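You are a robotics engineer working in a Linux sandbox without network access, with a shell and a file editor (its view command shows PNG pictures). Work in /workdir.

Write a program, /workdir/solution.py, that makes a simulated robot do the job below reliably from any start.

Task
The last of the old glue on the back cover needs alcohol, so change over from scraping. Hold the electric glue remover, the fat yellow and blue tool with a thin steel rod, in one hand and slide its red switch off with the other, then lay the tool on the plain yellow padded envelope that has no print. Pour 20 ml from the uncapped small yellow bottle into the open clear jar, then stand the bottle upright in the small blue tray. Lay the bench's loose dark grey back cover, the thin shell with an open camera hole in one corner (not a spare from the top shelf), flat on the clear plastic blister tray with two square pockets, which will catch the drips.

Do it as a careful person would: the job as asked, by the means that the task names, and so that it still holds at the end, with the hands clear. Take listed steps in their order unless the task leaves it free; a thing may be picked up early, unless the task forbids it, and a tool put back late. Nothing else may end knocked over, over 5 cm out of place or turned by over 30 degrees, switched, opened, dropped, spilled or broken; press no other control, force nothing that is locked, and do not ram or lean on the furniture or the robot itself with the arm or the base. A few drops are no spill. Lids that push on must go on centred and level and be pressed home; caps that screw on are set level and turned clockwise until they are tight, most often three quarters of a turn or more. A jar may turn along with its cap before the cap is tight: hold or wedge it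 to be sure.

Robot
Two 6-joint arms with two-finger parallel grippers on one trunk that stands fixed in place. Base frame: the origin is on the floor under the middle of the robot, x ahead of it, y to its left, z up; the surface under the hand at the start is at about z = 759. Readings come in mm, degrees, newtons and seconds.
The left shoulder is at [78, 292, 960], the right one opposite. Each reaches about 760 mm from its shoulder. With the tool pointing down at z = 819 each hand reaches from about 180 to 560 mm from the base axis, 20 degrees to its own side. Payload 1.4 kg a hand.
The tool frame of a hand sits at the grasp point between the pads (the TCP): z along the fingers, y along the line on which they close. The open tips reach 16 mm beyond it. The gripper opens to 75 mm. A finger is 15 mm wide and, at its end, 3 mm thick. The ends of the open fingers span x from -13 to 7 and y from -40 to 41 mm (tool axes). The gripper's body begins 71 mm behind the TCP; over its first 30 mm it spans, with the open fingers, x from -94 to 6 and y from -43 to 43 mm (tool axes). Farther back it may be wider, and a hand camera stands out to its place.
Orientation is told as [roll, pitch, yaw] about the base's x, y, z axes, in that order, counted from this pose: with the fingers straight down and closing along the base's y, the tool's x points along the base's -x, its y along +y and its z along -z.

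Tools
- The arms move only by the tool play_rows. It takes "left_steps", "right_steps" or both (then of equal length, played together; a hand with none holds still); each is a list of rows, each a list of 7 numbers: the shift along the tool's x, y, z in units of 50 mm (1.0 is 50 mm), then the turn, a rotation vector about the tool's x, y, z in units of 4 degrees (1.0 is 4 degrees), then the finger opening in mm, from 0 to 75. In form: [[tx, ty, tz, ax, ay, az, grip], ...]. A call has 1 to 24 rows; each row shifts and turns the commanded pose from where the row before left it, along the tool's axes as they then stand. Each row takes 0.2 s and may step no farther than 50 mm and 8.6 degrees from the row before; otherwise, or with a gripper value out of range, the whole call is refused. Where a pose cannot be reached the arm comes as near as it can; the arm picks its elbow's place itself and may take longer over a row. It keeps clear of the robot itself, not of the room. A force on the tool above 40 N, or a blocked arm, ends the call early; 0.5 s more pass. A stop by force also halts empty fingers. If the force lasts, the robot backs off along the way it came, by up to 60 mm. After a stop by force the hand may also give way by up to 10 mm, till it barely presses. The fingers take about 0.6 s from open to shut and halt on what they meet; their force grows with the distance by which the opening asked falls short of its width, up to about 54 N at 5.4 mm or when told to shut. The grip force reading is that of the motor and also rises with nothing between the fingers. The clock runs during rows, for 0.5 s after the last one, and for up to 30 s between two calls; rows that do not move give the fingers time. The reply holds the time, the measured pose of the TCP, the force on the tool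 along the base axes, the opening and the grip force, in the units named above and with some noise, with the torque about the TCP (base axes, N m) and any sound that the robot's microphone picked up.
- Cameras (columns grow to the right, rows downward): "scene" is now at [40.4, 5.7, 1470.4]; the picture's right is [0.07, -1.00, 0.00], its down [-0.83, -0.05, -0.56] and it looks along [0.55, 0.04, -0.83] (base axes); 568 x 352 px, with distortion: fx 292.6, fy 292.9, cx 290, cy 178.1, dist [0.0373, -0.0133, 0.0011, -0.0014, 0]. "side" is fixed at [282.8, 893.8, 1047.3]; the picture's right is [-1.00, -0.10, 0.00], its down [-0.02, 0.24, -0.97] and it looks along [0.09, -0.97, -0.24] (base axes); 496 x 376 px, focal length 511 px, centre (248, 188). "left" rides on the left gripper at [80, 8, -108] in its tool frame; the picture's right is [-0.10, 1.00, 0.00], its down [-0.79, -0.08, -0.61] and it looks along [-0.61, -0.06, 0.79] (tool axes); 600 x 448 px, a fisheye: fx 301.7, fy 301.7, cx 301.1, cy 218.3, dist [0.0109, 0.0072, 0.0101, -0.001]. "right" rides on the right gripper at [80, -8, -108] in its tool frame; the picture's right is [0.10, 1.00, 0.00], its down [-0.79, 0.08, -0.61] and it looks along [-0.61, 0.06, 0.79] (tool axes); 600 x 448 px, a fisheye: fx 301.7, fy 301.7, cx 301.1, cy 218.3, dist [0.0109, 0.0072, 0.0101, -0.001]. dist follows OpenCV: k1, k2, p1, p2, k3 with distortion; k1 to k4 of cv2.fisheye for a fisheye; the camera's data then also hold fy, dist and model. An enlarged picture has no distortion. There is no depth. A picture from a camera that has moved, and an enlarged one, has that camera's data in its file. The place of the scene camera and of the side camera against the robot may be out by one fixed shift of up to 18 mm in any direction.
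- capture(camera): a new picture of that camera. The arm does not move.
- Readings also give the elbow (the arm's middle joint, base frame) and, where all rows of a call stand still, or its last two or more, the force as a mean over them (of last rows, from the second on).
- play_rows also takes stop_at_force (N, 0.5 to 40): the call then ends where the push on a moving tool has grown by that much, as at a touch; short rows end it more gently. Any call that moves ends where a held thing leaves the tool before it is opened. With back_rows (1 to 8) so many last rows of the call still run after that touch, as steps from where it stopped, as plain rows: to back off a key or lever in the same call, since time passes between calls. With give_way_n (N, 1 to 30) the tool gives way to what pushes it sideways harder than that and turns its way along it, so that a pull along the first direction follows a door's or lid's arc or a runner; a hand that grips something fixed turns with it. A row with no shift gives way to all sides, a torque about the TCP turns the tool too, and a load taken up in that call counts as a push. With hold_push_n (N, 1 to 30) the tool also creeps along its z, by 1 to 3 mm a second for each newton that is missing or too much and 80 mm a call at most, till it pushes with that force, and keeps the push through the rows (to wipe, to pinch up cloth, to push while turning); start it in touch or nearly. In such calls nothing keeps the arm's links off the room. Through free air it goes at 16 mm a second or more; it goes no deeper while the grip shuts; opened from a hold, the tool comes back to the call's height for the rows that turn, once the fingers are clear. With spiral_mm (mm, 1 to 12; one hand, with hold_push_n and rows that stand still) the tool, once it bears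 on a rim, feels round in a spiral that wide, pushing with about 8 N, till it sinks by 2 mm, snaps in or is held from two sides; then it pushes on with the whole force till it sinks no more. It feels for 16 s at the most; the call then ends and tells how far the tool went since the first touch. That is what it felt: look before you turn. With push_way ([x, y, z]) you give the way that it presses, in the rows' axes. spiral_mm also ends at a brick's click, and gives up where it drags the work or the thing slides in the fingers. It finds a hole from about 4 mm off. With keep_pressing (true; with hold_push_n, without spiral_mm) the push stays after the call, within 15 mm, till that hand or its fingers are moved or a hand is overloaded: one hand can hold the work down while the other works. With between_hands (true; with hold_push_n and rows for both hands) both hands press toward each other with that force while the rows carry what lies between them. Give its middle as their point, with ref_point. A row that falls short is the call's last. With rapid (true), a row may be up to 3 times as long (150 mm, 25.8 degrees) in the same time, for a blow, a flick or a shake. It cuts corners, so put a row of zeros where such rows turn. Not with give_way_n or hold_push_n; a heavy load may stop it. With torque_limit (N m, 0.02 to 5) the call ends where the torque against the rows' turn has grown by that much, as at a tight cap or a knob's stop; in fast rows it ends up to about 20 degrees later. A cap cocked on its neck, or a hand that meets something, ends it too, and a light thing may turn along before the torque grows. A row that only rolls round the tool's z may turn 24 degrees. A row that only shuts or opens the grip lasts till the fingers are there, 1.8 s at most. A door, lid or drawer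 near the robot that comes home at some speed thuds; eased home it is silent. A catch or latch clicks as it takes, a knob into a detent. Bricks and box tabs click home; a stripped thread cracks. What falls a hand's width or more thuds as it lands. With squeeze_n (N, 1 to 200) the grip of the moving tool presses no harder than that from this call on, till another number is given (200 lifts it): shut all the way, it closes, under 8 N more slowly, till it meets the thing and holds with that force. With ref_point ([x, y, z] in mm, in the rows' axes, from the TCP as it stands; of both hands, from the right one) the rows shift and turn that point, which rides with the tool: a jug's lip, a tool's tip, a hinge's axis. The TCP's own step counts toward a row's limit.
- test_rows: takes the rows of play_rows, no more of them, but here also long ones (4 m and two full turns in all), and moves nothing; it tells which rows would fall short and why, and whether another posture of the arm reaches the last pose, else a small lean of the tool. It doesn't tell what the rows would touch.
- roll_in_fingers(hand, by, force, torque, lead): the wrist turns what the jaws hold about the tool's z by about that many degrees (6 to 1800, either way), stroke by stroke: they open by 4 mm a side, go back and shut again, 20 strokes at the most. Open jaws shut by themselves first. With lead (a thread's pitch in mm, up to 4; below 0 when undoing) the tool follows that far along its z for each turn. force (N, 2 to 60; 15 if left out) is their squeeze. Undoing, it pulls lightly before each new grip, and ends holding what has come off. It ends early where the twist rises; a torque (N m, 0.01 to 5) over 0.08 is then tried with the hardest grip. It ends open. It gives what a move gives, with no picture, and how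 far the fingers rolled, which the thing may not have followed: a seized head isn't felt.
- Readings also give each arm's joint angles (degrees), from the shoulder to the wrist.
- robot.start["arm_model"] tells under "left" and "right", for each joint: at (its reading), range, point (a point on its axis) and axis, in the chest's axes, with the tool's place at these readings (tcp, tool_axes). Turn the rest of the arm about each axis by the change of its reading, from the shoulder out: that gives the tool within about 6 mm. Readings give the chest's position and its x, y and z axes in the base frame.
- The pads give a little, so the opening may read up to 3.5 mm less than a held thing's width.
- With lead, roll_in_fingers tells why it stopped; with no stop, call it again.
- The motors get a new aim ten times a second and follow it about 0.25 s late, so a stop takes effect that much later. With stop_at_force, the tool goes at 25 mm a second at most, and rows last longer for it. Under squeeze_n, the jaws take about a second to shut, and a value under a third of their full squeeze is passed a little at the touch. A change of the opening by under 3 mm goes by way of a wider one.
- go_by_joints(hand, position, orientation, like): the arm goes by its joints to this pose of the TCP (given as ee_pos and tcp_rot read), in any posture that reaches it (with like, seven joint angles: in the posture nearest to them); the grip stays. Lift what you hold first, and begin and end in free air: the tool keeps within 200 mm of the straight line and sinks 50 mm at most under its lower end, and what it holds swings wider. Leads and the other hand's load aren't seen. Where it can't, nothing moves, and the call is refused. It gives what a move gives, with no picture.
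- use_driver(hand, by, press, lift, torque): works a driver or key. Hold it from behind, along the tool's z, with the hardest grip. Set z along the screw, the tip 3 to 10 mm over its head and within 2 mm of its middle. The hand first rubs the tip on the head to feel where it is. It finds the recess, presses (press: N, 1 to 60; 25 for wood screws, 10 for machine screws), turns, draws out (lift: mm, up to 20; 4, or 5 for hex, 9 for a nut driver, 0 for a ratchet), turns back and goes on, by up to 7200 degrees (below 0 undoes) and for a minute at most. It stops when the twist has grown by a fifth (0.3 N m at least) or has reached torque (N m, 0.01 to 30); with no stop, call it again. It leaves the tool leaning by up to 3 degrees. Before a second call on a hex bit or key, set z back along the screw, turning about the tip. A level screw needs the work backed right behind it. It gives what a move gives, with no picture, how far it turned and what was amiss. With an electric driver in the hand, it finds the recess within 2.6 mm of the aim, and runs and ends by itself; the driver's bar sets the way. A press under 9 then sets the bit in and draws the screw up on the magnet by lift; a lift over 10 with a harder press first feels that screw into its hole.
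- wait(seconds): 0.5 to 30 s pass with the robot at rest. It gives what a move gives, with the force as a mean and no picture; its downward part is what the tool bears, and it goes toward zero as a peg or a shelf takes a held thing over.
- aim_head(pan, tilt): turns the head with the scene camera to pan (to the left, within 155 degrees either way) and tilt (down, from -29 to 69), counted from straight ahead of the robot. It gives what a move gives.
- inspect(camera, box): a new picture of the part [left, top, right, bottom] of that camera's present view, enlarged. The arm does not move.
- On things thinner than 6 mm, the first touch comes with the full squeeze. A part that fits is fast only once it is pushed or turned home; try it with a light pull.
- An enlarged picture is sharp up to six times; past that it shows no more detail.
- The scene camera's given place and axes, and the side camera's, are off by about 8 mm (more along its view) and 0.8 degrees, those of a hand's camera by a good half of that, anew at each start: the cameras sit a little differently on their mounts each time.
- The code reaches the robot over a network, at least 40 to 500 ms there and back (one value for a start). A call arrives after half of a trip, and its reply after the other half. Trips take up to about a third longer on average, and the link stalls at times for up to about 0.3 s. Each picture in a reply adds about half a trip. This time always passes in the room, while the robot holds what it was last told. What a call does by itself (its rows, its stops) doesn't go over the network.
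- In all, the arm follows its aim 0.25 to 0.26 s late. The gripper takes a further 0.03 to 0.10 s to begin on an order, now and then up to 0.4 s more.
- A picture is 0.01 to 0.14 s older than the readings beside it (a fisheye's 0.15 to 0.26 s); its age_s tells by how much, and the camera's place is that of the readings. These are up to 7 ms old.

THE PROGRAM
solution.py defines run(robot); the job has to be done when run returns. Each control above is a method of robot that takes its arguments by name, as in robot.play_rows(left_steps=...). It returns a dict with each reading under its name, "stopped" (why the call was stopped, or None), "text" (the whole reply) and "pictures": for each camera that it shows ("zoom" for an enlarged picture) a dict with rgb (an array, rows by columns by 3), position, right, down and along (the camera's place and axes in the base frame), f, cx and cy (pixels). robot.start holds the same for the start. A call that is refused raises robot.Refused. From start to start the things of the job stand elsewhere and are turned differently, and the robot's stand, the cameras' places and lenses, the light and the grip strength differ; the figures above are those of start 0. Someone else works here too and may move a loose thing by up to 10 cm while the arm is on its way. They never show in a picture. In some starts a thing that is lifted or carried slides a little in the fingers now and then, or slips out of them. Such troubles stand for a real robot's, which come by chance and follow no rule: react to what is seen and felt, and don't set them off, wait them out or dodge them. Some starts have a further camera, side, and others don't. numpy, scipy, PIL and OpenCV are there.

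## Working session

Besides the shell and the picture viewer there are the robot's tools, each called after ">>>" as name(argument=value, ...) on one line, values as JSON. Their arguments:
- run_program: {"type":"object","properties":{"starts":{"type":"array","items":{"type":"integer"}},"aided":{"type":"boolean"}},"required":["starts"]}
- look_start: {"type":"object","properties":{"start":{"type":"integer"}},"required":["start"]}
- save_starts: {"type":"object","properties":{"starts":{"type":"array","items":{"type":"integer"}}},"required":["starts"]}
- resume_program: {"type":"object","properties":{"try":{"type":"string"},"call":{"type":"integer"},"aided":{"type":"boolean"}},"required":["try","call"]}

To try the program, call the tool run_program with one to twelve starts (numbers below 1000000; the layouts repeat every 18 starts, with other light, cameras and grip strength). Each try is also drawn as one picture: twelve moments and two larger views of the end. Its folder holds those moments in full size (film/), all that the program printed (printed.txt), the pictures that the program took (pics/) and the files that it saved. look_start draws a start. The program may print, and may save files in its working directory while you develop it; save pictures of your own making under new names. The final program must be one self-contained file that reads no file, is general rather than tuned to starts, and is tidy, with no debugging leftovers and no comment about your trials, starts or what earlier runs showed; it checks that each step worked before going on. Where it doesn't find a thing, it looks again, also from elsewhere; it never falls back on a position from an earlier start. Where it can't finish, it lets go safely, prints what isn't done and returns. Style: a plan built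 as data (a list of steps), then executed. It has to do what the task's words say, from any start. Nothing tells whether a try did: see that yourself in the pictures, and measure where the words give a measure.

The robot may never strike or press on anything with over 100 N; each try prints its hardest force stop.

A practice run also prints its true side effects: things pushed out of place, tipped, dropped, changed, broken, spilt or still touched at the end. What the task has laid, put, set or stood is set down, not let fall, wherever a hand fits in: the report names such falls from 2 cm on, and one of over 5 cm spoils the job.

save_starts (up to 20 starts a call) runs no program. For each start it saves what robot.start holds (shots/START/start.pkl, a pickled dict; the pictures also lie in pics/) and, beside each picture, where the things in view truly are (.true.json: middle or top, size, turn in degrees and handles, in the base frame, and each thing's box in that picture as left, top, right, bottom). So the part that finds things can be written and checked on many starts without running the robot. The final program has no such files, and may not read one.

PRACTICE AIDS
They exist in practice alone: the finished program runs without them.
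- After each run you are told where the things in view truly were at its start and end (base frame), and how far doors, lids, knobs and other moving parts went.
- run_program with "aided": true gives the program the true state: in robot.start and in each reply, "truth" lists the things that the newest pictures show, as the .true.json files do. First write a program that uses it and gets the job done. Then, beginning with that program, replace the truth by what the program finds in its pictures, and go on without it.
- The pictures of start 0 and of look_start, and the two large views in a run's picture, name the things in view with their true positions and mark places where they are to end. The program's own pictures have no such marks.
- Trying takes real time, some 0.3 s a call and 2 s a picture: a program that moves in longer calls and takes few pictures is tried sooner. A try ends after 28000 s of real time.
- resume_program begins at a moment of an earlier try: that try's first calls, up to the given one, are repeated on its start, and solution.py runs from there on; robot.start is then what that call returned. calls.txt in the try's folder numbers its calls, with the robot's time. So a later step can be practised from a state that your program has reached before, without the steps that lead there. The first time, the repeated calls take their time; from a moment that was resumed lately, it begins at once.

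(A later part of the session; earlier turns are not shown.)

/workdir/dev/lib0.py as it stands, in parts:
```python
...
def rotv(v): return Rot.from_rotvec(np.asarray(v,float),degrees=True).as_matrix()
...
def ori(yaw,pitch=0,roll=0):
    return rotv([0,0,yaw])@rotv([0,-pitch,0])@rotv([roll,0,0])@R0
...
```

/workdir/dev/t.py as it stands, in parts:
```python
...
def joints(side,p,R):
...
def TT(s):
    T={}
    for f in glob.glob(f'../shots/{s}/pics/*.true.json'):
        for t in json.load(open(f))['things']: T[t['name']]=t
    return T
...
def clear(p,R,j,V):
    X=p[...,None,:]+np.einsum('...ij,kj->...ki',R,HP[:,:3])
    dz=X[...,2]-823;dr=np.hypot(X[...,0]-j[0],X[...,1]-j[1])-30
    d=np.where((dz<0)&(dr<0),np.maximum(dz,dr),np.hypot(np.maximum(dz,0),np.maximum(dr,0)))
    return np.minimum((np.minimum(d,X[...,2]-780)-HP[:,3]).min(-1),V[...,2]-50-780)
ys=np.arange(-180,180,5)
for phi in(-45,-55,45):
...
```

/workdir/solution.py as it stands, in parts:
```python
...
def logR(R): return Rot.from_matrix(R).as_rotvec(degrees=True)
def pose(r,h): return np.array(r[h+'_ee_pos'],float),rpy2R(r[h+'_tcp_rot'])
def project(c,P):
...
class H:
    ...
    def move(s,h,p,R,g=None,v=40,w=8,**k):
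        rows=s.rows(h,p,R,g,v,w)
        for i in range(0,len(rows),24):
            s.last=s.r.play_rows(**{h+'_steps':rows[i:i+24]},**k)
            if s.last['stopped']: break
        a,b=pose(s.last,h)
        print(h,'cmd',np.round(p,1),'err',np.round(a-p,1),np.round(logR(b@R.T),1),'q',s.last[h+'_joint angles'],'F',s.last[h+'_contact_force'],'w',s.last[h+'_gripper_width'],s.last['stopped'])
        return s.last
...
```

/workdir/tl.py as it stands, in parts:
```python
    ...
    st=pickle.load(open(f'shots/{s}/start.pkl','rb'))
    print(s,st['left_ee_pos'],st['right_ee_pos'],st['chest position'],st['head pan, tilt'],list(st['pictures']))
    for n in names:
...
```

```bash
cd /workdir/dev; python3 - <<'E'
s=open('t.py').read()
s=s[:s.index('ys=np.arange')]
s=s.replace('-780','-762')
s+='''
ys=np.arange(-180,180,6)
Rz=Rot.from_euler('z',ys,degrees=True).as_matrix()
JS=[np.array(TT(s)['alcohol jar']['centre']) for s in (0,1,2,4,7,9,10,11,15)]
print(JS)
for phi in(-30,-45,-55,30,45):
  for sig in(0,20,40,60,90,120,150,180):
    out=[]
    for j in JS:
        best=[]
        for sd in(1,-1):
            b=-99
            for sg in(sig,-sig):
                M=[];C=[]
                for th in(50,65,80,95):
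                    Rl=rotv([0,0,sg])@rotv([0,th*np.sign(phi),0])@rotv([0,0,-sg]);d=rotv([0,0,sg])@[np.sign(phi),0,0]
                    R=Rz@Rl@ori(0,phi);lip=Rz@(Rl@(np.array([0,0,42])+10*d))
                    p=np.array([j[0],j[1],845+max(0,80-th)*1.0])-lip
                    q,m,W,V=joints(sd,p,R);M.append(m);C.append(clear(p,R,j,V))
                M=np.min(M,0);C=np.min(C,0);b=max(b,np.where(C>8,M,-99).max())
            best.append(int(b))
        out.append('%3d/%-3d'%tuple(best))
    print(f'{phi:3d} {sig:3d}',' '.join(out))
'''
open('t2.py','w').write(s)
E
python3 t2.py
```

```text
[-24.9   6.   86.2  87.5  -0.4 -24.7] [25.0, 5.9, 0.0, 86.2, 87.5, 89.6, 24.7]
[-0.3 26.7 93.3 59.8 -0.4 -0.3] [-0.3, 26.7, 0.0, 93.4, 59.7, 90.4, -0.3]
[-17.4  13.6 121.5  17.5 -31.1  44.9]
[array([481., 126., 791.]), array([401., 152., 791.]), array([413.,  49., 791.]), array([468., -18., 791.]), array([516., 210., 791.]), array([445.,  62., 791.]), array([502., 106., 791.]), array([326., 113., 791.]), array([381.,  30., 791.])]
-30   0  40/-16  33/-16  43/17   -4/18   36/-16  41/-16  26/-16  27/21   43/38 
-30  20  46/-16  35/4    44/41   34/41   48/-16  45/29   45/-16  28/43   43/47 
-30  40  40/22   33/36   39/38   40/37   39/-16  40/40   38/22   26/38   36/41 
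-30  60 -99/-99 -99/-99 -99/-99 -99/-99 -99/-99 -99/-99 -99/-99 -99/-99 -99/-99
-30  90 -99/-99 -99/-99 -99/-99 -99/-99 -99/-99 -99/-99 -99/-99 -99/-99 -99/-99
-30 120 -99/-99 -99/-99 -99/-99 -99/-99 -99/-99 -99/-99 -99/-99 -99/-99 -99/-99
-30 150 -99/-99 -99/-99 -99/-99 -99/-99 -99/-99 -99/-99 -99/-99 -99/-99 -99/-99
-30 180 -99/-99 -99/-99 -99/-99 -99/-99 -99/-99 -99/-99 -99/-99 -99/-99 -99/-99
-45   0  19/-16  31/-16  23/8   -16/7    17/-16  20/-16  12/-16  36/10   25/18 
-45  20  42/-16  39/13   44/36   33/37   41/-16  42/30   38/-16  32/37   45/41 
-45  40  48/24   39/33   45/50   44/50   49/-16  47/42   51/22   33/50   43/48 
-45  60  37/32   30/38   36/39   40/40   38/8    37/39   38/30   25/41   34/37 
-45  90 -99/-99 -99/-99 -99/-99 -99/-99 -99/-99 -99/-99 -99/-99 -99/-99 -99/-99
-45 120 -99/-99 -99/-99 -99/-99 -99/-99 -99/-99 -99/-99 -99/-99 -99/-99 -99/-99
-45 150 -99/-99 -99/-99 -99/-99 -99/-99 -99/-99 -99/-99 -99/-99 -99/-99 -99/-99
-45 180 -99/-99 -99/-99 -99/-99 -99/-99 -99/-99 -99/-99 -99/-99 -99/-99 -99/-99
-55   0  17/-16  28/-16  21/3   -16/5    15/-16  18/-16  11/-16  32/6    23/16 
-55  20  40/-16  44/19   43/35   34/37   40/-16  41/30   38/-16  35/35   44/41 
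-55  40 -99/-99 -99/-99 -99/-99 -99/-99 -99/-99 -99/-99 -99/-99 -99/-99 -99/-99
-55  60 -99/-99 -99/-99 -99/-99 -99/-99 -99/-99 -99/-99 -99/-99 -99/-99 -99/-99
-55  90 -99/-99 -99/-99 -99/-99 -99/-99 -99/-99 -99/-99 -99/-99 -99/-99 -99/-99
-55 120 -99/-99 -99/-99 -99/-99 -99/-99 -99/-99 -99/-99 -99/-99 -99/-99 -99/-99
-55 150 -99/-99 -99/-99 -99/-99 -99/-99 -99/-99 -99/-99 -99/-99 -99/-99 -99/-99
-55 180 -99/-99 -99/-99 -99/-99 -99/-99 -99/-99 -99/-99 -99/-99 -99/-99 -99/-99
 30   0 -99/-99 -99/-99 -99/-99 -99/-99 -99/-99 -99/-99 -99/-99 -99/-99 -99/-99
 30  20 -99/-99 -99/-99 -99/-99 -99/-99 -99/-99 -99/-99 -99/-99 -99/-99 -99/-99
 30  40 -99/-99 -99/-99 -99/-99 -99/-99 -99/-99 -99/-99 -99/-99 -99/-99 -99/-99
 30  60 -99/-99 -99/-99 -99/-99 -99/-99 -99/-99 -99/-99 -99/-99 -99/-99 -99/-99
 30  90 -99/-99 -99/-99 -99/-99 -99/-99 -99/-99 -99/-99 -99/-99 -99/-99 -99/-99
 30 120 -99/-99 -99/-99 -99/-99 -99/-99 -99/-99 -99/-99 -99/-99 -99/-99 -99/-99
 30 150 -99/-99 -99/-99 -99/-99 -99/-99 -99/-99 -99/-99 -99/-99 -99/-99 -99/-99
 30 180 -99/-99 -99/-99 -99/-99 -99/-99 -99/-99 -99/-99 -99/-99 -99/-99 -99/-99
 45   0  20/-16  26/-16  23/13    6/14   20/-16  20/-3   16/-16  28/14   24/20 
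 45  20  28/-16  28/6    28/27   28/28   28/-16  28/28   28/-16  30/27   28/28 
 45  40 -99/-99 -99/-99 -99/-99 -99/-99 -99/-99 -99/-99 -99/-99 -99/-99 -99/-99
 45  60 -99/-99 -99/-99 -99/-99 -99/-99 -99/-99 -99/-99 -99/-99 -99/-99 -99/-99
 45  90 -99/-99 -99/-99 -99/-99 -99/-99 -99/-99 -99/-99 -99/-99 -99/-99 -99/-99
 45 120 -99/-99 -99/-99 -99/-99 -99/-99 -99/-99 -99/-99 -99/-99 -99/-99 -99/-99
 45 150 -99/-99 -99/-99 -99/-99 -99/-99 -99/-99 -99/-99 -99/-99 -99/-99 -99/-99
 45 180 -99/-99 -99/-99 -99/-99 -99/-99 -99/-99 -99/-99 -99/-99 -99/-99 -99/-99
```

```bash
cd /workdir/dev; cat > a_geom.py <<'E'
import itertools

import cv2
import numpy as np
from scipy.optimize import least_squares
from scipy.spatial.transform import Rotation

TABLE = 759.0


class Trouble(Exception):
    """A step cannot be finished."""


# ---------------------------------------------------------------- poses (4 x 4, mm and degrees)

def shift(x=0.0, y=0.0, z=0.0):
    pose = np.eye(4)
    pose[:3, 3] = x, y, z
    return pose


def turn(x=0.0, y=0.0, z=0.0):
    pose = np.eye(4)
    pose[:3, :3] = cv2.Rodrigues(np.radians([x, y, z]))[0]
    return pose


def place(pose):
    return pose[..., :3, 3]


def turning(pose):
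    return Rotation.from_matrix(pose[:3, :3]).as_rotvec(degrees=True)


def heading(pose):
    return np.degrees(np.arctan2(pose[1, 0], pose[0, 0]))


def carry(pose, points):
    return np.asarray(points, float) @ np.swapaxes(pose[..., :3, :3], -1, -2) + (
        place(pose) if pose.ndim == 2 else place(pose)[:, None])


def put(pose, point):
    """The same orientation at another place."""
    return shift(*(np.asarray(point) - place(pose))) @ pose


def unit(vectors):
    return vectors / (np.linalg.norm(vectors, axis=-1, keepdims=True) + 1e-9)


def straight(start, end, step=20.0, swing=6.0):
    """Poses along the straight way from start to end, without the start."""
    way, angle = place(end) - place(start), turning(inv(start) @ end)
    count = int(np.ceil(max(np.linalg.norm(way) / step, np.linalg.norm(angle) / swing, 1e-6)))
    return [shift(*way * k) @ start @ turn(*angle * k) for k in np.arange(1, count + 1) / count]


def downward(yaw=0.0, lean=0.0):
    """Fingers down, leaning toward the yaw direction; a negative lean lifts the camera."""
    return turn(z=yaw) @ turn(y=-lean) @ DOWN


inv, norm = np.linalg.inv, np.linalg.norm
DOWN = np.diag([-1.0, 1.0, -1.0, 1.0])
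E
cat > b_arm.py <<'E'


# ---------------------------------------------------------------- arms

UPPER_ARM, FOREARM, CRANK, WRIST_LINK = 264.0, 252.2, 13.76, 74.0
WRIST = np.array([-44.0, 0.0, -166.4])      # where the last two joint axes meet, tool frame
FINGER = np.array([(5, 16, 3), (-6, 16, 3), (-20, -3, 6), (-35, -22, 9), (-48, -35, 16), (-60, -45, 20),
                   (-77, -52, 25), (-94, -55, 26), (-94, -68, 26), (-44, -68, 26), (6, -68, 26),
                   (6, -55, 26), (6, -38, 17), (6, -18, 8), (6, 0, 5)], float)    # x, z, thickness


def hand_spheres(opening, side):
    """The gripper as rows of x, y, z, radius in the tool frame."""
    rows = [(x, s * (opening / 2 + t * outer), z, 0) for x, z, t in FINGER for s in (-1, 1) for outer in (0, 1)]
    rows += [(x, y, z, 0) for x in (6, -19, -44, -69, -94) for y in (-43, -21, 0, 21, 43) for z in (-72, -90)]
    rows += [(-44, 0, -105, 31), (-44, 0, -135, 31), (-44, 0, -166, 42), (-84, 0, -100, 16),
             (80, 8 * side, -108, 18), (50, 6 * side, -110, 8), (20, 4 * side, -112, 8)]
    return np.array(rows, float)


class Arm:
    def __init__(self, link, name):
        self.link, self.name = link, name
        self.side = 1 if name == "left" else -1
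        self.shoulder = np.array(link.reading["chest position"]) + [60, 300 * self.side, 0]
        self.aim = self.pose
        self.opening = 75.0
        self.mount = np.zeros(3)             # how far the camera sits from its given place, tool frame
        self.load = np.zeros((0, 4))         # spheres of the held thing, tool frame

    @property
    def pose(self):
        reading = self.link.reading
        roll, pitch, yaw = reading[self.name + "_tcp_rot"]
        return shift(*reading[self.name + "_ee_pos"]) @ turn(z=yaw) @ turn(y=pitch) @ turn(x=roll) @ DOWN

    @property
    def width(self):
        return self.link.reading[self.name + "_gripper_width"]

    def joints(self, poses):
        """Joint angles with the elbow up: azimuth, shoulder, elbow, wrist pitch, wrist swing, roll."""
        x, z = poses[..., :3, 0], poses[..., :3, 2]
        way = place(poses) + poses[..., :3, :3] @ WRIST - self.shoulder
        out = unit(way * [1, 1, 0])
        across = np.cross([0, 0, 1], out)
        pitch = np.arctan2((z * out).sum(-1), z[..., 2]) % (2 * np.pi)
        swing = np.arcsin(np.clip((z * across).sum(-1), -1, 1))
        plain = np.cos(pitch)[..., None] * out - np.sin(pitch)[..., None] * [0, 0, 1]
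        roll = np.arctan2((np.cross(plain, x) * z).sum(-1), (plain * x).sum(-1))
        reach = (way * out).sum(-1) - 20 - WRIST_LINK * np.sin(pitch)
        rise = way[..., 2] - WRIST_LINK * np.cos(pitch)
        bend = np.arccos(np.clip((reach ** 2 + rise ** 2 - UPPER_ARM ** 2 - FOREARM ** 2)
                                 / (2 * UPPER_ARM * FOREARM), -1, 1))
        upper = np.arctan2(reach, rise) - np.arctan2(FOREARM * np.sin(bend), UPPER_ARM + FOREARM * np.cos(bend))
        elbow = bend + np.radians(CRANK)
        azimuth = np.arctan2(out[..., 1], out[..., 0])
        return np.degrees(np.stack([azimuth, upper, elbow, pitch - upper - elbow, swing, roll], -1))

    def forward(self, q):
        pose = shift(*self.shoulder) @ turn(z=q[0]) @ shift(x=20) @ turn(y=q[1]) @ shift(z=UPPER_ARM)
        pose = pose @ turn(y=q[2] - CRANK) @ shift(z=FOREARM) @ turn(y=q[3] + CRANK) @ shift(z=WRIST_LINK)
        return pose @ turn(x=-q[4]) @ turn(z=q[5]) @ shift(*-WRIST)

    def slack(self, poses):
        """Degrees left to the nearest joint limit or stretched posture."""
        q = self.joints(np.asarray(poses))
        return np.minimum.reduce([80 - abs(q[..., 0]), q[..., 1] + 40, q[..., 2] - 26, 168 - q[..., 2],
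                                  85 - abs(q[..., 3]), 76 - abs(q[..., 4]), 115 - abs(q[..., 5])])

    def spheres(self, poses, opening=None):
        """Centres (poses x n x 3) and radii of hand, load, wrist and forearm."""
        poses = np.reshape(poses, (-1, 4, 4))
        own = np.vstack([hand_spheres(self.opening if opening is None else opening, self.side), self.load])
        q = np.radians(self.joints(poses))
        out = np.stack([np.cos(q[:, 0]), np.sin(q[:, 0]), 0 * q[:, 0]], -1)

        def along(angle):
            return np.sin(angle)[:, None] * out + np.cos(angle)[:, None] * [0, 0, 1]
        elbow = self.shoulder + 20 * out + UPPER_ARM * along(q[:, 1])
        fore = FOREARM * along(q[:, 1] + q[:, 2] - np.radians(CRANK))
        links = np.stack([elbow + k * fore for k in (0, 0.25, 0.5, 0.75, 1)], 1)
        return np.concatenate([carry(poses, own[:, :3]), links], 1), np.r_[own[:, 3], [50] * 5]

    def follow(self, path, opening=None, **options):
        """Play the poses, one a row. Returns False where the arm was stopped or fell short."""
        if opening is not None:
            self.opening = float(opening)
        for first in range(0, len(path), 24):
            rows = []
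            for pose in path[first:first + 24]:
                step, self.aim = inv(self.aim) @ pose, pose
                rows.append([*map(float, place(step) / 50), *map(float, turning(step) / 4), self.opening])
            reply = self.link.call("play_rows", **{self.name + "_steps": rows}, **options)
            if reply["stopped"] or "short" in reply["text"]:
                self.aim = self.pose
                return False
        return True

    def move(self, goal, step=20.0, swing=6.0, **options):
        return self.follow(straight(self.aim, goal, step, swing), **options)

    def settle(self, goal, within=1.0, tries=4):
        """Take out what the soft joints leave between the reading and the goal."""
        for _ in range(tries):
            gap, angle = place(goal) - place(self.pose), turning(goal @ inv(self.pose))
            if norm(gap) < within and norm(angle) < 0.6 * within:
                break
            self.move(put(turn(*0.8 * angle) @ self.aim, place(self.aim) + 0.8 * gap))


class Link:
    """The robot and its newest readings."""

    def __init__(self, robot):
        self.robot, self.reading = robot, dict(robot.start)

    def call(self, control, **arguments):
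        reply = getattr(self.robot, control)(**arguments)
        self.reading.update(reply)
        return reply
E
cat > dbg.py <<'E'

import pickle, time, atexit
np.set_printoptions(suppress=True,precision=1,linewidth=200)
LOG=[];TRUTH={}
_call=Link.call
def _logged(self,control,**a):
    r=_call(self,control,**a)
    LOG.append((control,a,{k:v for k,v in r.items() if k!='pictures'},{c:{k:v for k,v in p.items() if k!='rgb'} for c,p in r.get('pictures',{}).items()},dict((k,v) for k,v in self.reading.items() if k not in('pictures','truth','text','arm_model'))))
    for t in r.get('truth',[]): TRUTH[t['name']]=t
    extra=[l for l in r['text'].split('\n') if l.split(':')[0] not in r or l.startswith('sound')] if control=='play_rows' else []
    if r['stopped'] or extra: print('  #',len(LOG),control,r['stopped'],extra)
    return r
Link.call=_logged
def dump(): pickle.dump(LOG,open('log.pkl','wb'))
def tag(s): print('@',len(LOG),s)
def show(a,s=''):
    r=a.link.reading
    print('  ',len(LOG),s,a.name,'at',place(a.pose),'lag',place(a.pose)-place(a.aim),turning(a.pose@inv(a.aim)),'F',r[a.name+'_contact_force'],'w',a.width,r[a.name+'_finger_force'])
E
cat > p3.py <<'E'

def jmove(a,goal):
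    q0,q1=a.joints(a.aim),a.joints(goal)
    assert a.slack(goal)>-3,(a.name,q1)
    path=[];last=a.aim
    for k in np.linspace(0,1,41)[1:]: path.append(a.forward(q0+(q1-q0)*k))
    out=[];i=0
    while i<len(path):
        j=i
        while j+1<len(path) and len(straight(last,path[j+1],45,8))==1:j+=1
        out+=straight(last,path[j],45,8);last=path[j];i=j+1
    a.follow(out)
def travel(a,goal):
    z=930
    if a.aim[2,3]<z-20: a.move(shift(z=z-a.aim[2,3])@a.aim,45)
    jmove(a,shift(z=max(0,z-goal[2,3]))@goal);a.move(goal,40)
def zoom(a,P,rad):
    c=a.pose@[80,8*a.side,-108,1];d=(inv(a.pose)@[*P,1])[:3]-[80,8*a.side,-108]
    s=a.side;X=np.array([[-.1*s,.995,0],[-.79,-.08*s,-.61],[-.61,-.06*s,.79]])@d
    th=np.arctan2(norm(X[:2]),X[2]);u=np.array([301,218])+302*th*unit(X[:2]);h=min(210,302*np.arctan(rad/norm(d)))
    u=np.clip(u,h,np.array([600,448])-h)
    a.link.call('inspect',camera=a.name,box=[int(v) for v in(*(u-h),*(u+h))])
def best(a,f,pref=None):
    ys=np.arange(-180,180,10);sc=[min(a.slack(np.array(f(y))).min(),15)-(0 if pref is None else abs((y-pref+180)%360-180)/100) for y in ys];return ys[np.argmax(sc)]
def run(robot):
    L=Link(robot);l,r=Arm(L,'left'),Arm(L,'right')
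    for t in robot.start['truth']:TRUTH[t['name']]=t
    for a in(l,r):
        travel(a,shift(260,470*a.side,990)@downward(10*a.side));show(a)
    L.call('aim_head',pan=0,tilt=58)
    tag('scene');c=L.call('capture',camera='scene')['pictures']['scene'];f=c['f']
    for i in(-1,0):
        for j in(-1,0):
            w=f*.72;h=w*352/568;x=290+i*w*.92-w*.04;y=178+j*h*.9-h*.05
            tag('tile');L.call('inspect',camera='scene',box=[int(x),int(y),int(x+w),int(y+h)])
    C=lambda n:np.array(TRUTH[n]['centre'])
    for a in(l,r):
        tag('park '+a.name);L.call('capture',camera=a.name);tag('fingers '+a.name);zoom(a,place(a.pose),62)
    t=C('electric glue remover');g=shift(*t)@turn(z=-38)@shift(x=-28)@downward(0,40)
    travel(l,shift(z=70)@g);tag('tool');L.call('capture',camera='left');zoom(l,t,75)
    e=C('wide padded envelope');travel(l,shift(*e)@shift(z=140)@downward(0,35));tag('envelope');L.call('capture',camera='left')
    b=C('yellow needle bottle');f=lambda y:[shift(b[0],b[1],900)@downward(y,-30)];travel(l,f(best(l,f))[0]);tag('bottle');L.call('capture',camera='left');zoom(l,b,60)
    j=C('alcohol jar');f=lambda y:[shift(j[0],j[1],890)@downward(y,-30)];travel(l,f(best(l,f))[0]);tag('jar');L.call('capture',camera='left');zoom(l,j,60)
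    j=C('screw tray');f=lambda y:[shift(j[0],j[1],890)@downward(y,-30)];travel(l,f(best(l,f))[0]);tag('tray');L.call('capture',camera='left');zoom(l,j,70)
    j=C('alcohol jar');travel(l,shift(j[0]-20,j[1]+150,865)@downward(-82,38));tag('jarside');zoom(l,j,55)
    travel(l,shift(260,470,990)@downward(10))
    for n in('phone back cover','two-pocket blister tray'):
        j=C(n);f=lambda y:[shift(j[0],j[1],875)@turn(z=y)@shift(x=40)@downward(0,-10)];travel(r,f(best(r,f,TRUTH[n]['yaw']))[0]);tag(n);L.call('capture',camera='right');zoom(r,j,125)
    if abs(j[0]-400)<1:
        travel(r,shift(400,-480,800)@downward(0));show(r)
        for i in range(3):
            r.move(shift(z=-6)@r.aim,6);show(r)
        for i in range(8):
            r.move(shift(z=-2)@r.aim,6);show(r)
        r.move(shift(z=30)@r.aim);show(r)
        r.move(shift(z=-50)@r.aim,5,stop_at_force=8);show(r)
        r.move(shift(z=50)@r.aim);show(r)
        r.move(shift(z=300)@r.aim,40);show(r)
    dump()
E
cat a_geom.py b_arm.py dbg.py p3.py > ../solution.py; cat > t.py <<'E'
exec(open('../solution.py').read())
class R: start=pickle.load(open('../shots/0/start.pkl','rb'))
L=Link(R)
for n in('left','right'):
    a=Arm(L,n);T=shift(400,130,860)@downward(-70,40);print(a.joints(T),np.abs(a.forward(a.joints(T))-T).max(),a.spheres(T)[0].shape)
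E
python3 t.py
```

```text
[-17.8  14.  122.   16.8 -30.5  44.7] 1.0030021257989574e-09 (1, 122, 3)
[ 57.7  78.6  13.8 114.8 -30.6 135.3] 82.81252573560408 (1, 122, 3)
```

>>> run_program(starts=[5,0,1,2,3,4], aided=true)

```text
start 5: the program ran to its end; ended at 100 s after 75 calls; force stops 0; side effects: none; picture: runs/005_start5/film.png
truly, at the start (base frame, mm): electric glue remover middle [533.0, 179.0, 772.0], turned -38.0 degrees; glue remover switch middle [532.0, 179.0, 787.0], slid to 6.0 (shut 0.0, open 6.0); wide padded envelope middle [410.0, 338.0, 761.0], turned -59.0 degrees; yellow needle bottle middle [325.0, -120.0, 806.0], turned -22.0 degrees; alcohol jar middle [389.0, -3.0, 791.0], turned 6.0 degrees; screw tray middle [281.0, 7.0, 765.0], turned 104.0 degrees; phone back cover middle [256.0, -235.0, 760.0], turned 169.0 degrees; two-pocket blister tray middle [400.0, -277.0, 761.0], turned 168.0 degrees; charging cable middle [535.0, -351.0, 762.0]; replacement screen middle [608.0, -207.0, 761.0], turned -29.0 degrees; clamping rubber band middle [645.0, -295.0, 766.0]; rubber-banded phone middle [645.0, -295.0, 766.0], turned -24.0 degrees; charging board middle [602.0, -95.0, 761.0], turned -94.0 degrees; charging plug middle [546.0, -49.0, 767.0], turned -9.0 degrees; needle cap middle [450.0, 450.0, 783.0], turned -90.0 degrees; glue tube cap middle [680.0, -430.0, 773.0], turned -90.0 degrees
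truly, at the end (base frame, mm): electric glue remover middle [533.0, 179.0, 772.0], turned -38.0 degrees; glue remover switch middle [532.0, 179.0, 787.0], slid to 6.0 (shut 0.0, open 6.0); wide padded envelope middle [410.0, 338.0, 761.0], turned -59.0 degrees; yellow needle bottle middle [325.0, -120.0, 806.0], turned -22.0 degrees; alcohol jar middle [389.0, -3.0, 791.0], turned 6.0 degrees; screw tray middle [281.0, 7.0, 765.0], turned 104.0 degrees; phone back cover middle [256.0, -235.0, 760.0], turned 169.0 degrees; two-pocket blister tray middle [400.0, -277.0, 761.0], turned 168.0 degrees; charging cable middle [535.0, -351.0, 762.0]; needle cap middle [450.0, 450.0, 783.0], turned -90.0 degrees; jar lid middle [450.0, 550.0, 765.0], turned -90.0 degrees; glue tube cap middle [680.0, -430.0, 773.0], turned -90.0 degrees; rubber-banded phone middle [645.0, -295.0, 766.0], turned -24.0 degrees; clamping rubber band middle [645.0, -295.0, 766.0]; microfibre cloth middle [598.0, -705.0, 761.0]; vacuum switch middle [737.0, -337.0, 809.0], slid to -0.0 (shut 0.0, open 8.0)
truly, parts that move: glue remover switch slides from 0 (shut) to 6 (open) mm: 6 at the start, 6 to 6 on the way, 6 at the end; screwdriver swivel turns from 0 (shut) to 360 (open) degrees: 0 at the start, 0 to 0 on the way, 0 at the end; glue remover rod turns from 0 (shut) to 360 (open) degrees: 118269 at the start, 118269 to 356217 on the way, 356217 at the end; charging port slides from 0 (shut) to 0 (open) mm: 0 at the start, 0 to 0 on the way, 0 at the end; vacuum switch slides from 0 (shut) to 8 (open) mm: -0 at the start, -0 to -0 on the way, -0 at the end
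   2  left at [259.5 471.9 994.3] lag [-0.5  1.9  4.3] [ 0.7 -0.7 -0.2] F [-0.1, 0.5, 1.8] w 75.0 0.1
   5  right at [ 260.5 -470.1  989.6] lag [ 0.5 -0.1 -0.4] [-0.2  0.3 -0.1] F [0.7, 0.6, -0.8] w 75.2 0.1
@ 6 scene
@ 7 tile
@ 8 tile
@ 9 tile
@ 10 tile
@ 11 park left
@ 12 fingers left
@ 13 park right
@ 14 fingers right
@ 17 tool
@ 22 envelope
@ 26 bottle
@ 32 jar
@ 38 tray
@ 43 jarside
@ 50 phone back cover
@ 55 two-pocket blister tray
   60  right at [ 403.8 -481.6  805.5] lag [ 3.8 -1.6  5.5] [-0.6 -0.4  0.3] F [-0.5, -0.2, 1.8] w 75.2 0.2
   61  right at [ 403.4 -482.2  800. ] lag [ 3.4 -2.2  6. ] [-0.6 -0.5  0.2] F [-0.6, -0.5, 2.9] w 75.2 0.0
   62  right at [ 403.5 -482.   794.1] lag [ 3.5 -2.   6.1] [-0.6 -0.5  0.3] F [1.6, 0.1, 1.7] w 75.2 0.0
   63  right at [ 403.  -481.9  787.6] lag [ 3.  -1.9  5.6] [-0.6 -0.4  0.3] F [0.3, -0.4, 2.1] w 75.2 0.1
   64  right at [ 403.  -481.9  786. ] lag [ 3.  -1.9  6. ] [-0.6 -0.4  0.2] F [-0.6, 0.6, 2.9] w 75.2 0.2
   65  right at [ 403.1 -481.9  784.2] lag [ 3.1 -1.9  6.2] [-0.6 -0.4  0.2] F [-0.8, 0.1, 1.7] w 75.2 0.0
   66  right at [ 403.2 -482.1  781.9] lag [ 3.2 -2.1  5.9] [-0.6 -0.4  0.2] F [0.4, -0.6, 2.9] w 75.2 0.1
   67  right at [ 403.1 -482.2  780.3] lag [ 3.1 -2.2  6.3] [-0.6 -0.5  0.2] F [-0.3, -0.1, 1.8] w 75.2 0.0
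   68  right at [ 403.3 -482.3  778. ] lag [ 3.3 -2.3  6. ] [-0.6 -0.4  0.2] F [0.7, -0.1, 1.6] w 75.2 0.1
   69  right at [ 404.  -482.1  776.1] lag [ 4.  -2.1  6.1] [-0.6 -0.5  0.2] F [0.8, 0.5, 0.9] w 75.2 0.0
   70  right at [ 403.5 -482.1  775.3] lag [ 3.5 -2.1  7.3] [-0.6 -0.5  0.2] F [-1.9, 1.7, 3.4] w 75.2 0.0
   71  right at [ 403.8 -481.8  775.2] lag [ 3.8 -1.8  9.2] [-0.7 -0.5  0.2] F [0.3, -0.3, 3.7] w 75.2 0.1
   72  right at [ 395.  -478.   787.5] lag [-5.   2.  -8.5] [0.3 1.5 0.2] F [-3.3, 1.8, -1.7] w 75.2 0.0
  # 73 play_rows stopped in row 9 (right hand): the force on the tool changed by as much as was asked; the commanded pose now lies on the row's line, as far along as the tool got []
   73  right at [ 403.  -481.6  776.3] lag [0. 0. 0.] [ 0. -0. -0.] F [0.3, -0.2, -0.5] w 75.2 0.0
   74  right at [ 400.7 -480.1  817.9] lag [-2.3  1.5 -8.4] [ 0.2  0.6 -0. ] F [-0.8, 0.6, -1.8] w 75.2 0.0
   75  right at [ 414.5 -486.   989.3] lag [0. 0. 0.] [0. 0. 0.] F [1.5, -0.9, -0.2] w 75.2 0.1

start 0: the program ran to its end; ended at 63 s after 54 calls; force stops 0; side effects: none; picture: runs/005_start0/film.png
truly, at the start (base frame, mm): electric glue remover middle [583.0, 179.0, 772.0], turned -38.0 degrees; wide padded envelope middle [284.0, 321.0, 761.0], turned -171.0 degrees; yellow needle bottle middle [477.0, 3.0, 806.0], turned 17.0 degrees; alcohol jar middle [481.0, 126.0, 791.0], turned -105.0 degrees; screw tray middle [357.0, 145.0, 765.0], turned 178.0 degrees; phone back cover middle [304.0, -244.0, 760.0], turned 8.0 degrees; two-pocket blister tray middle [483.0, -223.0, 762.0], turned -61.0 degrees; charging cable middle [585.0, -346.0, 763.0]; replacement screen middle [658.0, -207.0, 761.0], turned -29.0 degrees;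 clamping rubber band middle [695.0, -295.0, 766.0]; rubber-banded phone middle [695.0, -295.0, 766.0], turned -24.0 degrees; charging plug middle [596.0, -49.0, 767.0], turned -9.0 degrees; charging board middle [652.0, -95.0, 761.0], turned -94.0 degrees; glue tube cap middle [730.0, -430.0, 773.0], turned -90.0 degrees; glue tube middle [740.0, -167.0, 772.0], turned -66.0 degrees; SIM tray middle [691.0, -66.0, 763.0], turned -103.0 degrees
truly, at the end (base frame, mm): electric glue remover middle [583.0, 179.0, 772.0], turned -38.0 degrees; glue remover switch middle [582.0, 179.0, 787.0], slid to 6.0 (shut 0.0, open 6.0); wide padded envelope middle [284.0, 321.0, 761.0], turned -171.0 degrees; yellow needle bottle middle [477.0, 3.0, 806.0], turned 17.0 degrees; alcohol jar middle [481.0, 126.0, 791.0], turned -105.0 degrees; screw tray middle [357.0, 145.0, 765.0], turned 178.0 degrees; phone back cover middle [304.0, -244.0, 760.0], turned 8.0 degrees; two-pocket blister tray middle [483.0, -223.0, 762.0], turned -61.0 degrees; charging cable middle [585.0, -346.0, 763.0]; replacement screen middle [658.0, -207.0, 761.0], turned -29.0 degrees; clamping rubber band middle [695.0, -295.0, 766.0]; rubber-banded phone middle [695.0, -295.0, 766.0], turned -24.0 degrees; charging board middle [652.0, -95.0, 761.0], turned -94.0 degrees; charging plug middle [596.0, -49.0, 767.0], turned -9.0 degrees; charging port middle [600.0, -27.0, 767.0], slid to -0.0 (shut 0.0, open 0.0); SIM card middle [662.0, -70.0, 762.0], turned -82.0 degrees
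truly, parts that move: glue remover switch slides from 0 (shut) to 6 (open) mm: 6 at the start, 6 to 6 on the way, 6 at the end; screwdriver swivel turns from 0 (shut) to 360 (open) degrees: 0 at the start, 0 to 0 on the way, 0 at the end; glue remover rod turns from 0 (shut) to 360 (open) degrees: 126788 at the start, 126788 to 296797 on the way, 296797 at the end; charging port slides from 0 (shut) to 0 (open) mm: -0 at the start, -0 to -0 on the way, -0 at the end
   2  left at [259.8 469.3 996.1] lag [-0.2 -0.7  6.1] [ 0.4 -0.1  0.2] F [-0.7, -0.9, 1.4] w 75.0 0.0
   5  right at [ 261.7 -472.7  988.4] lag [ 1.7 -2.7 -1.6] [-0.2  0.3 -0.1] F [2.5, -1.2, 2.3] w 75.1 0.1
@ 6 scene
@ 7 tile
@ 8 tile
@ 9 tile
@ 10 tile
@ 11 park left
@ 12 fingers left
@ 13 park right
@ 14 fingers right
@ 17 tool
@ 22 envelope
@ 26 bottle
@ 31 jar
@ 36 tray
@ 41 jarside
@ 47 phone back cover
@ 52 two-pocket blister tray

start 1: the program ran to its end; ended at 83 s after 57 calls; force stops 0; side effects: none; picture: runs/005_start1/film.png
truly, at the start (base frame, mm): electric glue remover middle [583.0, 179.0, 772.0], turned -38.0 degrees; wide padded envelope middle [316.0, 384.0, 761.0], turned -53.0 degrees; yellow needle bottle middle [440.0, -11.0, 806.0], turned -85.0 degrees; alcohol jar middle [401.0, 152.0, 791.0], turned 131.0 degrees; screw tray middle [329.0, -92.0, 765.0], turned 154.0 degrees; phone back cover middle [406.0, -294.0, 760.0], turned -77.0 degrees; two-pocket blister tray middle [476.0, -149.0, 762.0], turned 100.0 degrees; charging cable middle [585.0, -351.0, 763.0]; replacement screen middle [658.0, -207.0, 761.0], turned -29.0 degrees; clamping rubber band middle [695.0, -295.0, 766.0]; rubber-banded phone middle [695.0, -295.0, 766.0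], turned -24.0 degrees; charging plug middle [596.0, -49.0, 767.0], turned -9.0 degrees; charging board middle [652.0, -95.0, 761.0], turned -94.0 degrees; glue tube cap middle [730.0, -430.0, 773.0], turned -90.0 degrees; glue tube middle [740.0, -167.0, 772.0], turned -66.0 degrees; SIM tray middle [691.0, -66.0, 763.0], turned -103.0 degrees
truly, at the end (base frame, mm): electric glue remover middle [583.0, 179.0, 772.0], turned -38.0 degrees; glue remover switch middle [582.0, 179.0, 787.0], slid to 6.0 (shut 0.0, open 6.0); wide padded envelope middle [316.0, 384.0, 761.0], turned -53.0 degrees; yellow needle bottle middle [440.0, -11.0, 806.0], turned -85.0 degrees; alcohol jar middle [401.0, 152.0, 791.0], turned 131.0 degrees; screw tray middle [329.0, -92.0, 765.0], turned 154.0 degrees; phone back cover middle [406.0, -294.0, 760.0], turned -77.0 degrees; two-pocket blister tray middle [476.0, -149.0, 762.0], turned 100.0 degrees; charging plug middle [596.0, -49.0, 767.0], turned -9.0 degrees; charging port middle [600.0, -27.0, 767.0], slid to -0.1 (shut 0.0, open 0.0); charging board middle [652.0, -95.0, 761.0], turned -94.0 degrees; SIM card middle [662.0, -70.0, 762.0], turned -82.0 degrees; SIM card middle [663.0, -59.0, 762.0], turned -25.0 degrees; opened phone middle [611.0, 48.0, 766.0], turned -9.0 degrees; red silicone mat top [688.0, 25.0, 762.0], turned -90.0 degrees; replacement screen middle [658.0, -207.0, 761.0], turned -29.0 degrees
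truly, parts that move: glue remover switch slides from 0 (shut) to 6 (open) mm: 6 at the start, 6 to 6 on the way, 6 at the end; screwdriver swivel turns from 0 (shut) to 360 (open) degrees: 0 at the start, 0 to 0 on the way, 0 at the end; glue remover rod turns from 0 (shut) to 360 (open) degrees: 133690 at the start, 133690 to 367540 on the way, 367540 at the end; charging port slides from 0 (shut) to 0 (open) mm: -0.1 at the start, -0.1 to -0.1 on the way, -0.1 at the end
   2  left at [259.4 469.6 993.6] lag [-0.6 -0.4  3.6] [ 0.5 -0.4  0.2] F [-0.3, -0.7, 1.4] w 75.0 0.1
   5  right at [ 262.3 -471.9  988.2] lag [ 2.3 -1.9 -1.8] [-0.2  0.1 -0.1] F [2.0, -1.2, 2.2] w 75.0 0.0
@ 6 scene
@ 7 tile
@ 8 tile
@ 9 tile
@ 10 tile
@ 11 park left
@ 12 fingers left
@ 13 park right
@ 14 fingers right
@ 17 tool
@ 22 envelope
@ 27 bottle
@ 32 jar
@ 38 tray
@ 43 jarside
@ 49 phone back cover
@ 55 two-pocket blister tray

start 2: the program ran to its end; ended at 88 s after 56 calls; force stops 0; side effects: none; picture: runs/005_start2/film.png
truly, at the start (base frame, mm): electric glue remover middle [583.0, 179.0, 772.0], turned -38.0 degrees; wide padded envelope middle [360.0, 312.0, 761.0], turned -32.0 degrees; yellow needle bottle middle [357.0, -78.0, 806.0], turned -57.0 degrees; alcohol jar middle [413.0, 49.0, 791.0], turned -117.0 degrees; screw tray middle [277.0, 31.0, 765.0], turned 13.0 degrees; phone back cover middle [305.0, -244.0, 760.0], turned -28.0 degrees; two-pocket blister tray middle [451.0, -220.0, 761.0], turned 178.0 degrees; charging cable middle [585.0, -351.0, 762.0]; replacement screen middle [658.0, -207.0, 761.0], turned -29.0 degrees; clamping rubber band middle [695.0, -295.0, 766.0]; rubber-banded phone middle [695.0, -295.0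, 766.0], turned -24.0 degrees; charging plug middle [596.0, -49.0, 767.0], turned -9.0 degrees; glue tube cap middle [730.0, -430.0, 773.0], turned -90.0 degrees; glue tube middle [740.0, -167.0, 772.0], turned -66.0 degrees; SIM tray middle [691.0, -66.0, 763.0], turned -103.0 degrees; green screwdriver middle [773.0, -192.0, 766.0], turned 99.0 degrees
truly, at the end (base frame, mm): electric glue remover middle [583.0, 179.0, 772.0], turned -38.0 degrees; glue remover switch middle [582.0, 179.0, 787.0], slid to 6.0 (shut 0.0, open 6.0); wide padded envelope middle [360.0, 312.0, 761.0], turned -32.0 degrees; yellow needle bottle middle [357.0, -78.0, 806.0], turned -57.0 degrees; alcohol jar middle [413.0, 49.0, 791.0], turned -117.0 degrees; screw tray middle [277.0, 31.0, 765.0], turned 13.0 degrees; phone back cover middle [305.0, -244.0, 760.0], turned -28.0 degrees; two-pocket blister tray middle [451.0, -220.0, 761.0], turned 178.0 degrees; charging plug middle [596.0, -49.0, 767.0], turned -9.0 degrees; charging port middle [600.0, -27.0, 767.0], slid to -0.0 (shut 0.0, open 0.0); charging cable middle [585.0, -351.0, 762.0]; replacement screen middle [658.0, -207.0, 761.0], turned -29.0 degrees; charging board middle [652.0, -95.0, 761.0], turned -94.0 degrees; SIM card middle [662.0, -70.0, 762.0], turned -82.0 degrees; SIM card middle [663.0, -59.0, 762.0], turned -25.0 degrees; SIM tray middle [691.0, -66.0, 763.0], turned -103.0 degrees
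truly, parts that move: glue remover switch slides from 0 (shut) to 6 (open) mm: 6 at the start, 6 to 6 on the way, 6 at the end; screwdriver swivel turns from 0 (shut) to 360 (open) degrees: 0 at the start, 0 to 0 on the way, 0 at the end; glue remover rod turns from 0 (shut) to 360 (open) degrees: 140214 at the start, 140214 to 412563 on the way, 412563 at the end; charging port slides from 0 (shut) to 0 (open) mm: -0 at the start, -0 to -0 on the way, -0 at the end
   2  left at [261.1 467.9 992.5] lag [ 1.1 -2.1  2.5] [ 0.1 -0.2  0.3] F [1.1, 0.3, 2.1] w 75.0 0.0
   5  right at [ 260.9 -471.3  989.1] lag [ 0.9 -1.3 -0.9] [-0.4  0.1  0.1] F [2.7, -1.0, 0.9] w 75.0 0.1
@ 6 scene
@ 7 tile
@ 8 tile
@ 9 tile
@ 10 tile
@ 11 park left
@ 12 fingers left
@ 13 park right
@ 14 fingers right
@ 17 tool
@ 22 envelope
@ 26 bottle
@ 32 jar
@ 38 tray
@ 43 jarside
@ 49 phone back cover
@ 54 two-pocket blister tray

start 3: the program ran to its end; ended at 71 s after 56 calls; force stops 0; side effects: none; picture: runs/005_start3/film.png
truly, at the start (base frame, mm): electric glue remover middle [583.0, 179.0, 772.0], turned -38.0 degrees; glue remover switch middle [582.0, 179.0, 787.0], slid to 6.0 (shut 0.0, open 6.0); wide padded envelope middle [347.0, 313.0, 761.0], turned 78.0 degrees; yellow needle bottle middle [428.0, -133.0, 806.0], turned 128.0 degrees; alcohol jar middle [360.0, 147.0, 791.0], turned 82.0 degrees; screw tray middle [389.0, 3.0, 765.0], turned -169.0 degrees; phone back cover middle [303.0, -103.0, 760.0], turned 72.0 degrees; two-pocket blister tray middle [478.0, -288.0, 761.0], turned -91.0 degrees; charging cable middle [586.0, -347.0, 763.0]; replacement screen middle [658.0, -207.0, 761.0], turned -29.0 degrees; clamping rubber band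 middle [695.0, -295.0, 766.0]; rubber-banded phone middle [695.0, -295.0, 766.0], turned -24.0 degrees; charging plug middle [596.0, -49.0, 767.0], turned -9.0 degrees; charging board middle [652.0, -95.0, 761.0], turned -94.0 degrees; glue tube cap middle [730.0, -430.0, 773.0], turned -90.0 degrees; glue tube middle [740.0, -167.0, 772.0], turned -66.0 degrees
truly, at the end (base frame, mm): electric glue remover middle [583.0, 179.0, 772.0], turned -38.0 degrees; glue remover switch middle [582.0, 179.0, 787.0], slid to 6.0 (shut 0.0, open 6.0); wide padded envelope middle [347.0, 313.0, 761.0], turned 78.0 degrees; yellow needle bottle middle [428.0, -133.0, 806.0], turned 128.0 degrees; alcohol jar middle [360.0, 147.0, 791.0], turned 82.0 degrees; screw tray middle [389.0, 3.0, 765.0], turned -169.0 degrees; phone back cover middle [303.0, -103.0, 760.0], turned 72.0 degrees; two-pocket blister tray middle [478.0, -288.0, 761.0], turned -91.0 degrees; charging cable middle [586.0, -347.0, 763.0]; clamping rubber band middle [695.0, -295.0, 766.0]; rubber-banded phone middle [695.0, -295.0, 766.0], turned -24.0 degrees; replacement screen middle [658.0, -207.0, 761.0], turned -29.0 degrees; glue tube cap middle [730.0, -430.0, 773.0], turned -90.0 degrees; charging board middle [652.0, -95.0, 761.0], turned -94.0 degrees; separator mains switch middle [788.0, -310.0, 817.0], slid to 8.0 (shut 0.0, open 8.0); vacuum switch middle [787.0, -337.0, 809.0], slid to -0.0 (shut 0.0, open 8.0)
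truly, parts that move: glue remover switch slides from 0 (shut) to 6 (open) mm: 6 at the start, 6 to 6 on the way, 6 at the end; screwdriver swivel turns from 0 (shut) to 360 (open) degrees: 0 at the start, 0 to 0 on the way, 0 at the end; glue remover rod turns from 0 (shut) to 360 (open) degrees: 117460 at the start, 117460 to 305371 on the way, 305371 at the end; charging port slides from 0 (shut) to 0 (open) mm: -0 at the start, -0 to -0 on the way, -0 at the end; separator mains switch slides from 0 (shut) to 8 (open) mm: 8 at the start, 8 to 8 on the way, 8 at the end; vacuum switch slides from 0 (shut) to 8 (open) mm: -0 at the start, -0 to -0 on the way, -0 at the end
   2  left at [261.5 468.6 994.2] lag [ 1.5 -1.4  4.2] [ 0.5 -0.3  0.3] F [0.0, -0.5, 0.8] w 74.9 0.1
   5  right at [ 261.5 -470.4  990.6] lag [ 1.5 -0.4  0.6] [-0.2  0.1 -0.2] F [2.9, -1.5, 1.4] w 75.1 0.0
@ 6 scene
@ 7 tile
@ 8 tile
@ 9 tile
@ 10 tile
@ 11 park left
@ 12 fingers left
@ 13 park right
@ 14 fingers right
@ 17 tool
@ 22 envelope
@ 26 bottle
@ 32 jar
@ 37 tray
@ 42 jarside
@ 48 phone back cover
@ 54 two-pocket blister tray

start 4: the program ran to its end; ended at 67 s after 55 calls; force stops 0; side effects: none; picture: runs/005_start4/film.png
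truly, at the start (base frame, mm): electric glue remover middle [633.0, 179.0, 772.0], turned -38.0 degrees; wide padded envelope middle [422.0, 328.0, 761.0], turned 32.0 degrees; yellow needle bottle middle [393.0, -68.0, 806.0], turned -110.0 degrees; alcohol jar middle [468.0, -18.0, 791.0], turned -171.0 degrees; screw tray middle [378.0, 109.0, 765.0], turned 53.0 degrees; phone back cover middle [323.0, -272.0, 760.0], turned 14.0 degrees; two-pocket blister tray middle [510.0, -218.0, 761.0], turned 37.0 degrees; charging cable middle [636.0, -351.0, 763.0]; replacement screen middle [708.0, -207.0, 761.0], turned -29.0 degrees; clamping rubber band middle [745.0, -295.0, 766.0]; rubber-banded phone middle [745.0, -295.0, 766.0], turned -24.0 degrees; charging plug middle [646.0, -49.0, 767.0], turned -9.0 degrees; charging board middle [702.0, -95.0, 761.0], turned -94.0 degrees; needle cap middle [550.0, 450.0, 783.0], turned -90.0 degrees; jar lid middle [550.0, 550.0, 765.0], turned -90.0 degrees; glue tube cap middle [780.0, -430.0, 773.0], turned -90.0 degrees
truly, at the end (base frame, mm): electric glue remover middle [633.0, 179.0, 772.0], turned -38.0 degrees; glue remover switch middle [632.0, 179.0, 787.0], slid to 6.0 (shut 0.0, open 6.0); wide padded envelope middle [422.0, 328.0, 761.0], turned 32.0 degrees; yellow needle bottle middle [393.0, -68.0, 806.0], turned -110.0 degrees; alcohol jar middle [468.0, -18.0, 791.0], turned -171.0 degrees; screw tray middle [378.0, 109.0, 765.0], turned 53.0 degrees; phone back cover middle [323.0, -272.0, 760.0], turned 14.0 degrees; two-pocket blister tray middle [510.0, -218.0, 761.0], turned 37.0 degrees; charging plug middle [646.0, -49.0, 767.0], turned -9.0 degrees; charging port middle [650.0, -27.0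, 767.0], slid to -0.0 (shut 0.0, open 0.0); replacement screen middle [708.0, -207.0, 761.0], turned -29.0 degrees; charging cable middle [636.0, -351.0, 763.0]; charging board middle [702.0, -95.0, 761.0], turned -94.0 degrees; SIM card middle [712.0, -70.0, 762.0], turned -82.0 degrees; SIM card middle [713.0, -59.0, 762.0], turned -25.0 degrees; SIM tray middle [741.0, -66.0, 763.0], turned -103.0 degrees
truly, parts that move: glue remover switch slides from 0 (shut) to 6 (open) mm: 6 at the start, 6 to 6 on the way, 6 at the end; screwdriver swivel turns from 0 (shut) to 360 (open) degrees: 0 at the start, 0 to 0 on the way, 0 at the end; glue remover rod turns from 0 (shut) to 360 (open) degrees: 134337 at the start, 134337 to 323919 on the way, 323919 at the end; charging port slides from 0 (shut) to 0 (open) mm: -0 at the start, -0 to -0 on the way, -0 at the end
   2  left at [259.3 472.2 993.1] lag [-0.7  2.2  3.1] [ 0.7 -0.3 -0.2] F [-0.3, 1.0, 0.5] w 75.2 0.1
   5  right at [ 261.3 -470.3  989.4] lag [ 1.3 -0.3 -0.6] [-0.3  0.2 -0.1] F [2.4, -0.4, 1.1] w 75.1 0.0
@ 6 scene
@ 7 tile
@ 8 tile
@ 9 tile
@ 10 tile
@ 11 park left
@ 12 fingers left
@ 13 park right
@ 14 fingers right
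@ 17 tool
@ 22 envelope
@ 27 bottle
@ 32 jar
@ 37 tray
@ 42 jarside
@ 48 phone back cover
@ 53 two-pocket blister tray
```

```bash
cd /workdir; ls runs runs/*start1; cat runs/005_start5/printed.txt
```

```text
runs:
002_start5
003_start5
004_start5
005_start0
005_start1
005_start2
005_start3
005_start4
005_start5

runs/005_start1:
calls.txt
film
film.png
log.pkl
pics
printed.txt
solution.py
   2  left at [259.5 471.9 994.3] lag [-0.5  1.9  4.3] [ 0.7 -0.7 -0.2] F [-0.1, 0.5, 1.8] w 75.0 0.1
   5  right at [ 260.5 -470.1  989.6] lag [ 0.5 -0.1 -0.4] [-0.2  0.3 -0.1] F [0.7, 0.6, -0.8] w 75.2 0.1
@ 6 scene
@ 7 tile
@ 8 tile
@ 9 tile
@ 10 tile
@ 11 park left
@ 12 fingers left
@ 13 park right
@ 14 fingers right
@ 17 tool
@ 22 envelope
@ 26 bottle
@ 32 jar
@ 38 tray
@ 43 jarside
@ 50 phone back cover
@ 55 two-pocket blister tray
   60  right at [ 403.8 -481.6  805.5] lag [ 3.8 -1.6  5.5] [-0.6 -0.4  0.3] F [-0.5, -0.2, 1.8] w 75.2 0.2
   61  right at [ 403.4 -482.2  800. ] lag [ 3.4 -2.2  6. ] [-0.6 -0.5  0.2] F [-0.6, -0.5, 2.9] w 75.2 0.0
   62  right at [ 403.5 -482.   794.1] lag [ 3.5 -2.   6.1] [-0.6 -0.5  0.3] F [1.6, 0.1, 1.7] w 75.2 0.0
   63  right at [ 403.  -481.9  787.6] lag [ 3.  -1.9  5.6] [-0.6 -0.4  0.3] F [0.3, -0.4, 2.1] w 75.2 0.1
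   64  right at [ 403.  -481.9  786. ] lag [ 3.  -1.9  6. ] [-0.6 -0.4  0.2] F [-0.6, 0.6, 2.9] w 75.2 0.2
   65  right at [ 403.1 -481.9  784.2] lag [ 3.1 -1.9  6.2] [-0.6 -0.4  0.2] F [-0.8, 0.1, 1.7] w 75.2 0.0
   66  right at [ 403.2 -482.1  781.9] lag [ 3.2 -2.1  5.9] [-0.6 -0.4  0.2] F [0.4, -0.6, 2.9] w 75.2 0.1
   67  right at [ 403.1 -482.2  780.3] lag [ 3.1 -2.2  6.3] [-0.6 -0.5  0.2] F [-0.3, -0.1, 1.8] w 75.2 0.0
   68  right at [ 403.3 -482.3  778. ] lag [ 3.3 -2.3  6. ] [-0.6 -0.4  0.2] F [0.7, -0.1, 1.6] w 75.2 0.1
   69  right at [ 404.  -482.1  776.1] lag [ 4.  -2.1  6.1] [-0.6 -0.5  0.2] F [0.8, 0.5, 0.9] w 75.2 0.0
   70  right at [ 403.5 -482.1  775.3] lag [ 3.5 -2.1  7.3] [-0.6 -0.5  0.2] F [-1.9, 1.7, 3.4] w 75.2 0.0
   71  right at [ 403.8 -481.8  775.2] lag [ 3.8 -1.8  9.2] [-0.7 -0.5  0.2] F [0.3, -0.3, 3.7] w 75.2 0.1
   72  right at [ 395.  -478.   787.5] lag [-5.   2.  -8.5] [0.3 1.5 0.2] F [-3.3, 1.8, -1.7] w 75.2 0.0
  # 73 play_rows stopped in row 9 (right hand): the force on the tool changed by as much as was asked; the commanded pose now lies on the row's line, as far along as the tool got []
   73  right at [ 403.  -481.6  776.3] lag [0. 0. 0.] [ 0. -0. -0.] F [0.3, -0.2, -0.5] w 75.2 0.0
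   74  right at [ 400.7 -480.1  817.9] lag [-2.3  1.5 -8.4] [ 0.2  0.6 -0. ] F [-0.8, 0.6, -1.8] w 75.2 0.0
   75  right at [ 414.5 -486.   989.3] lag [0. 0. 0.] [0. 0. 0.] F [1.5, -0.9, -0.2] w 75.2 0.1
```

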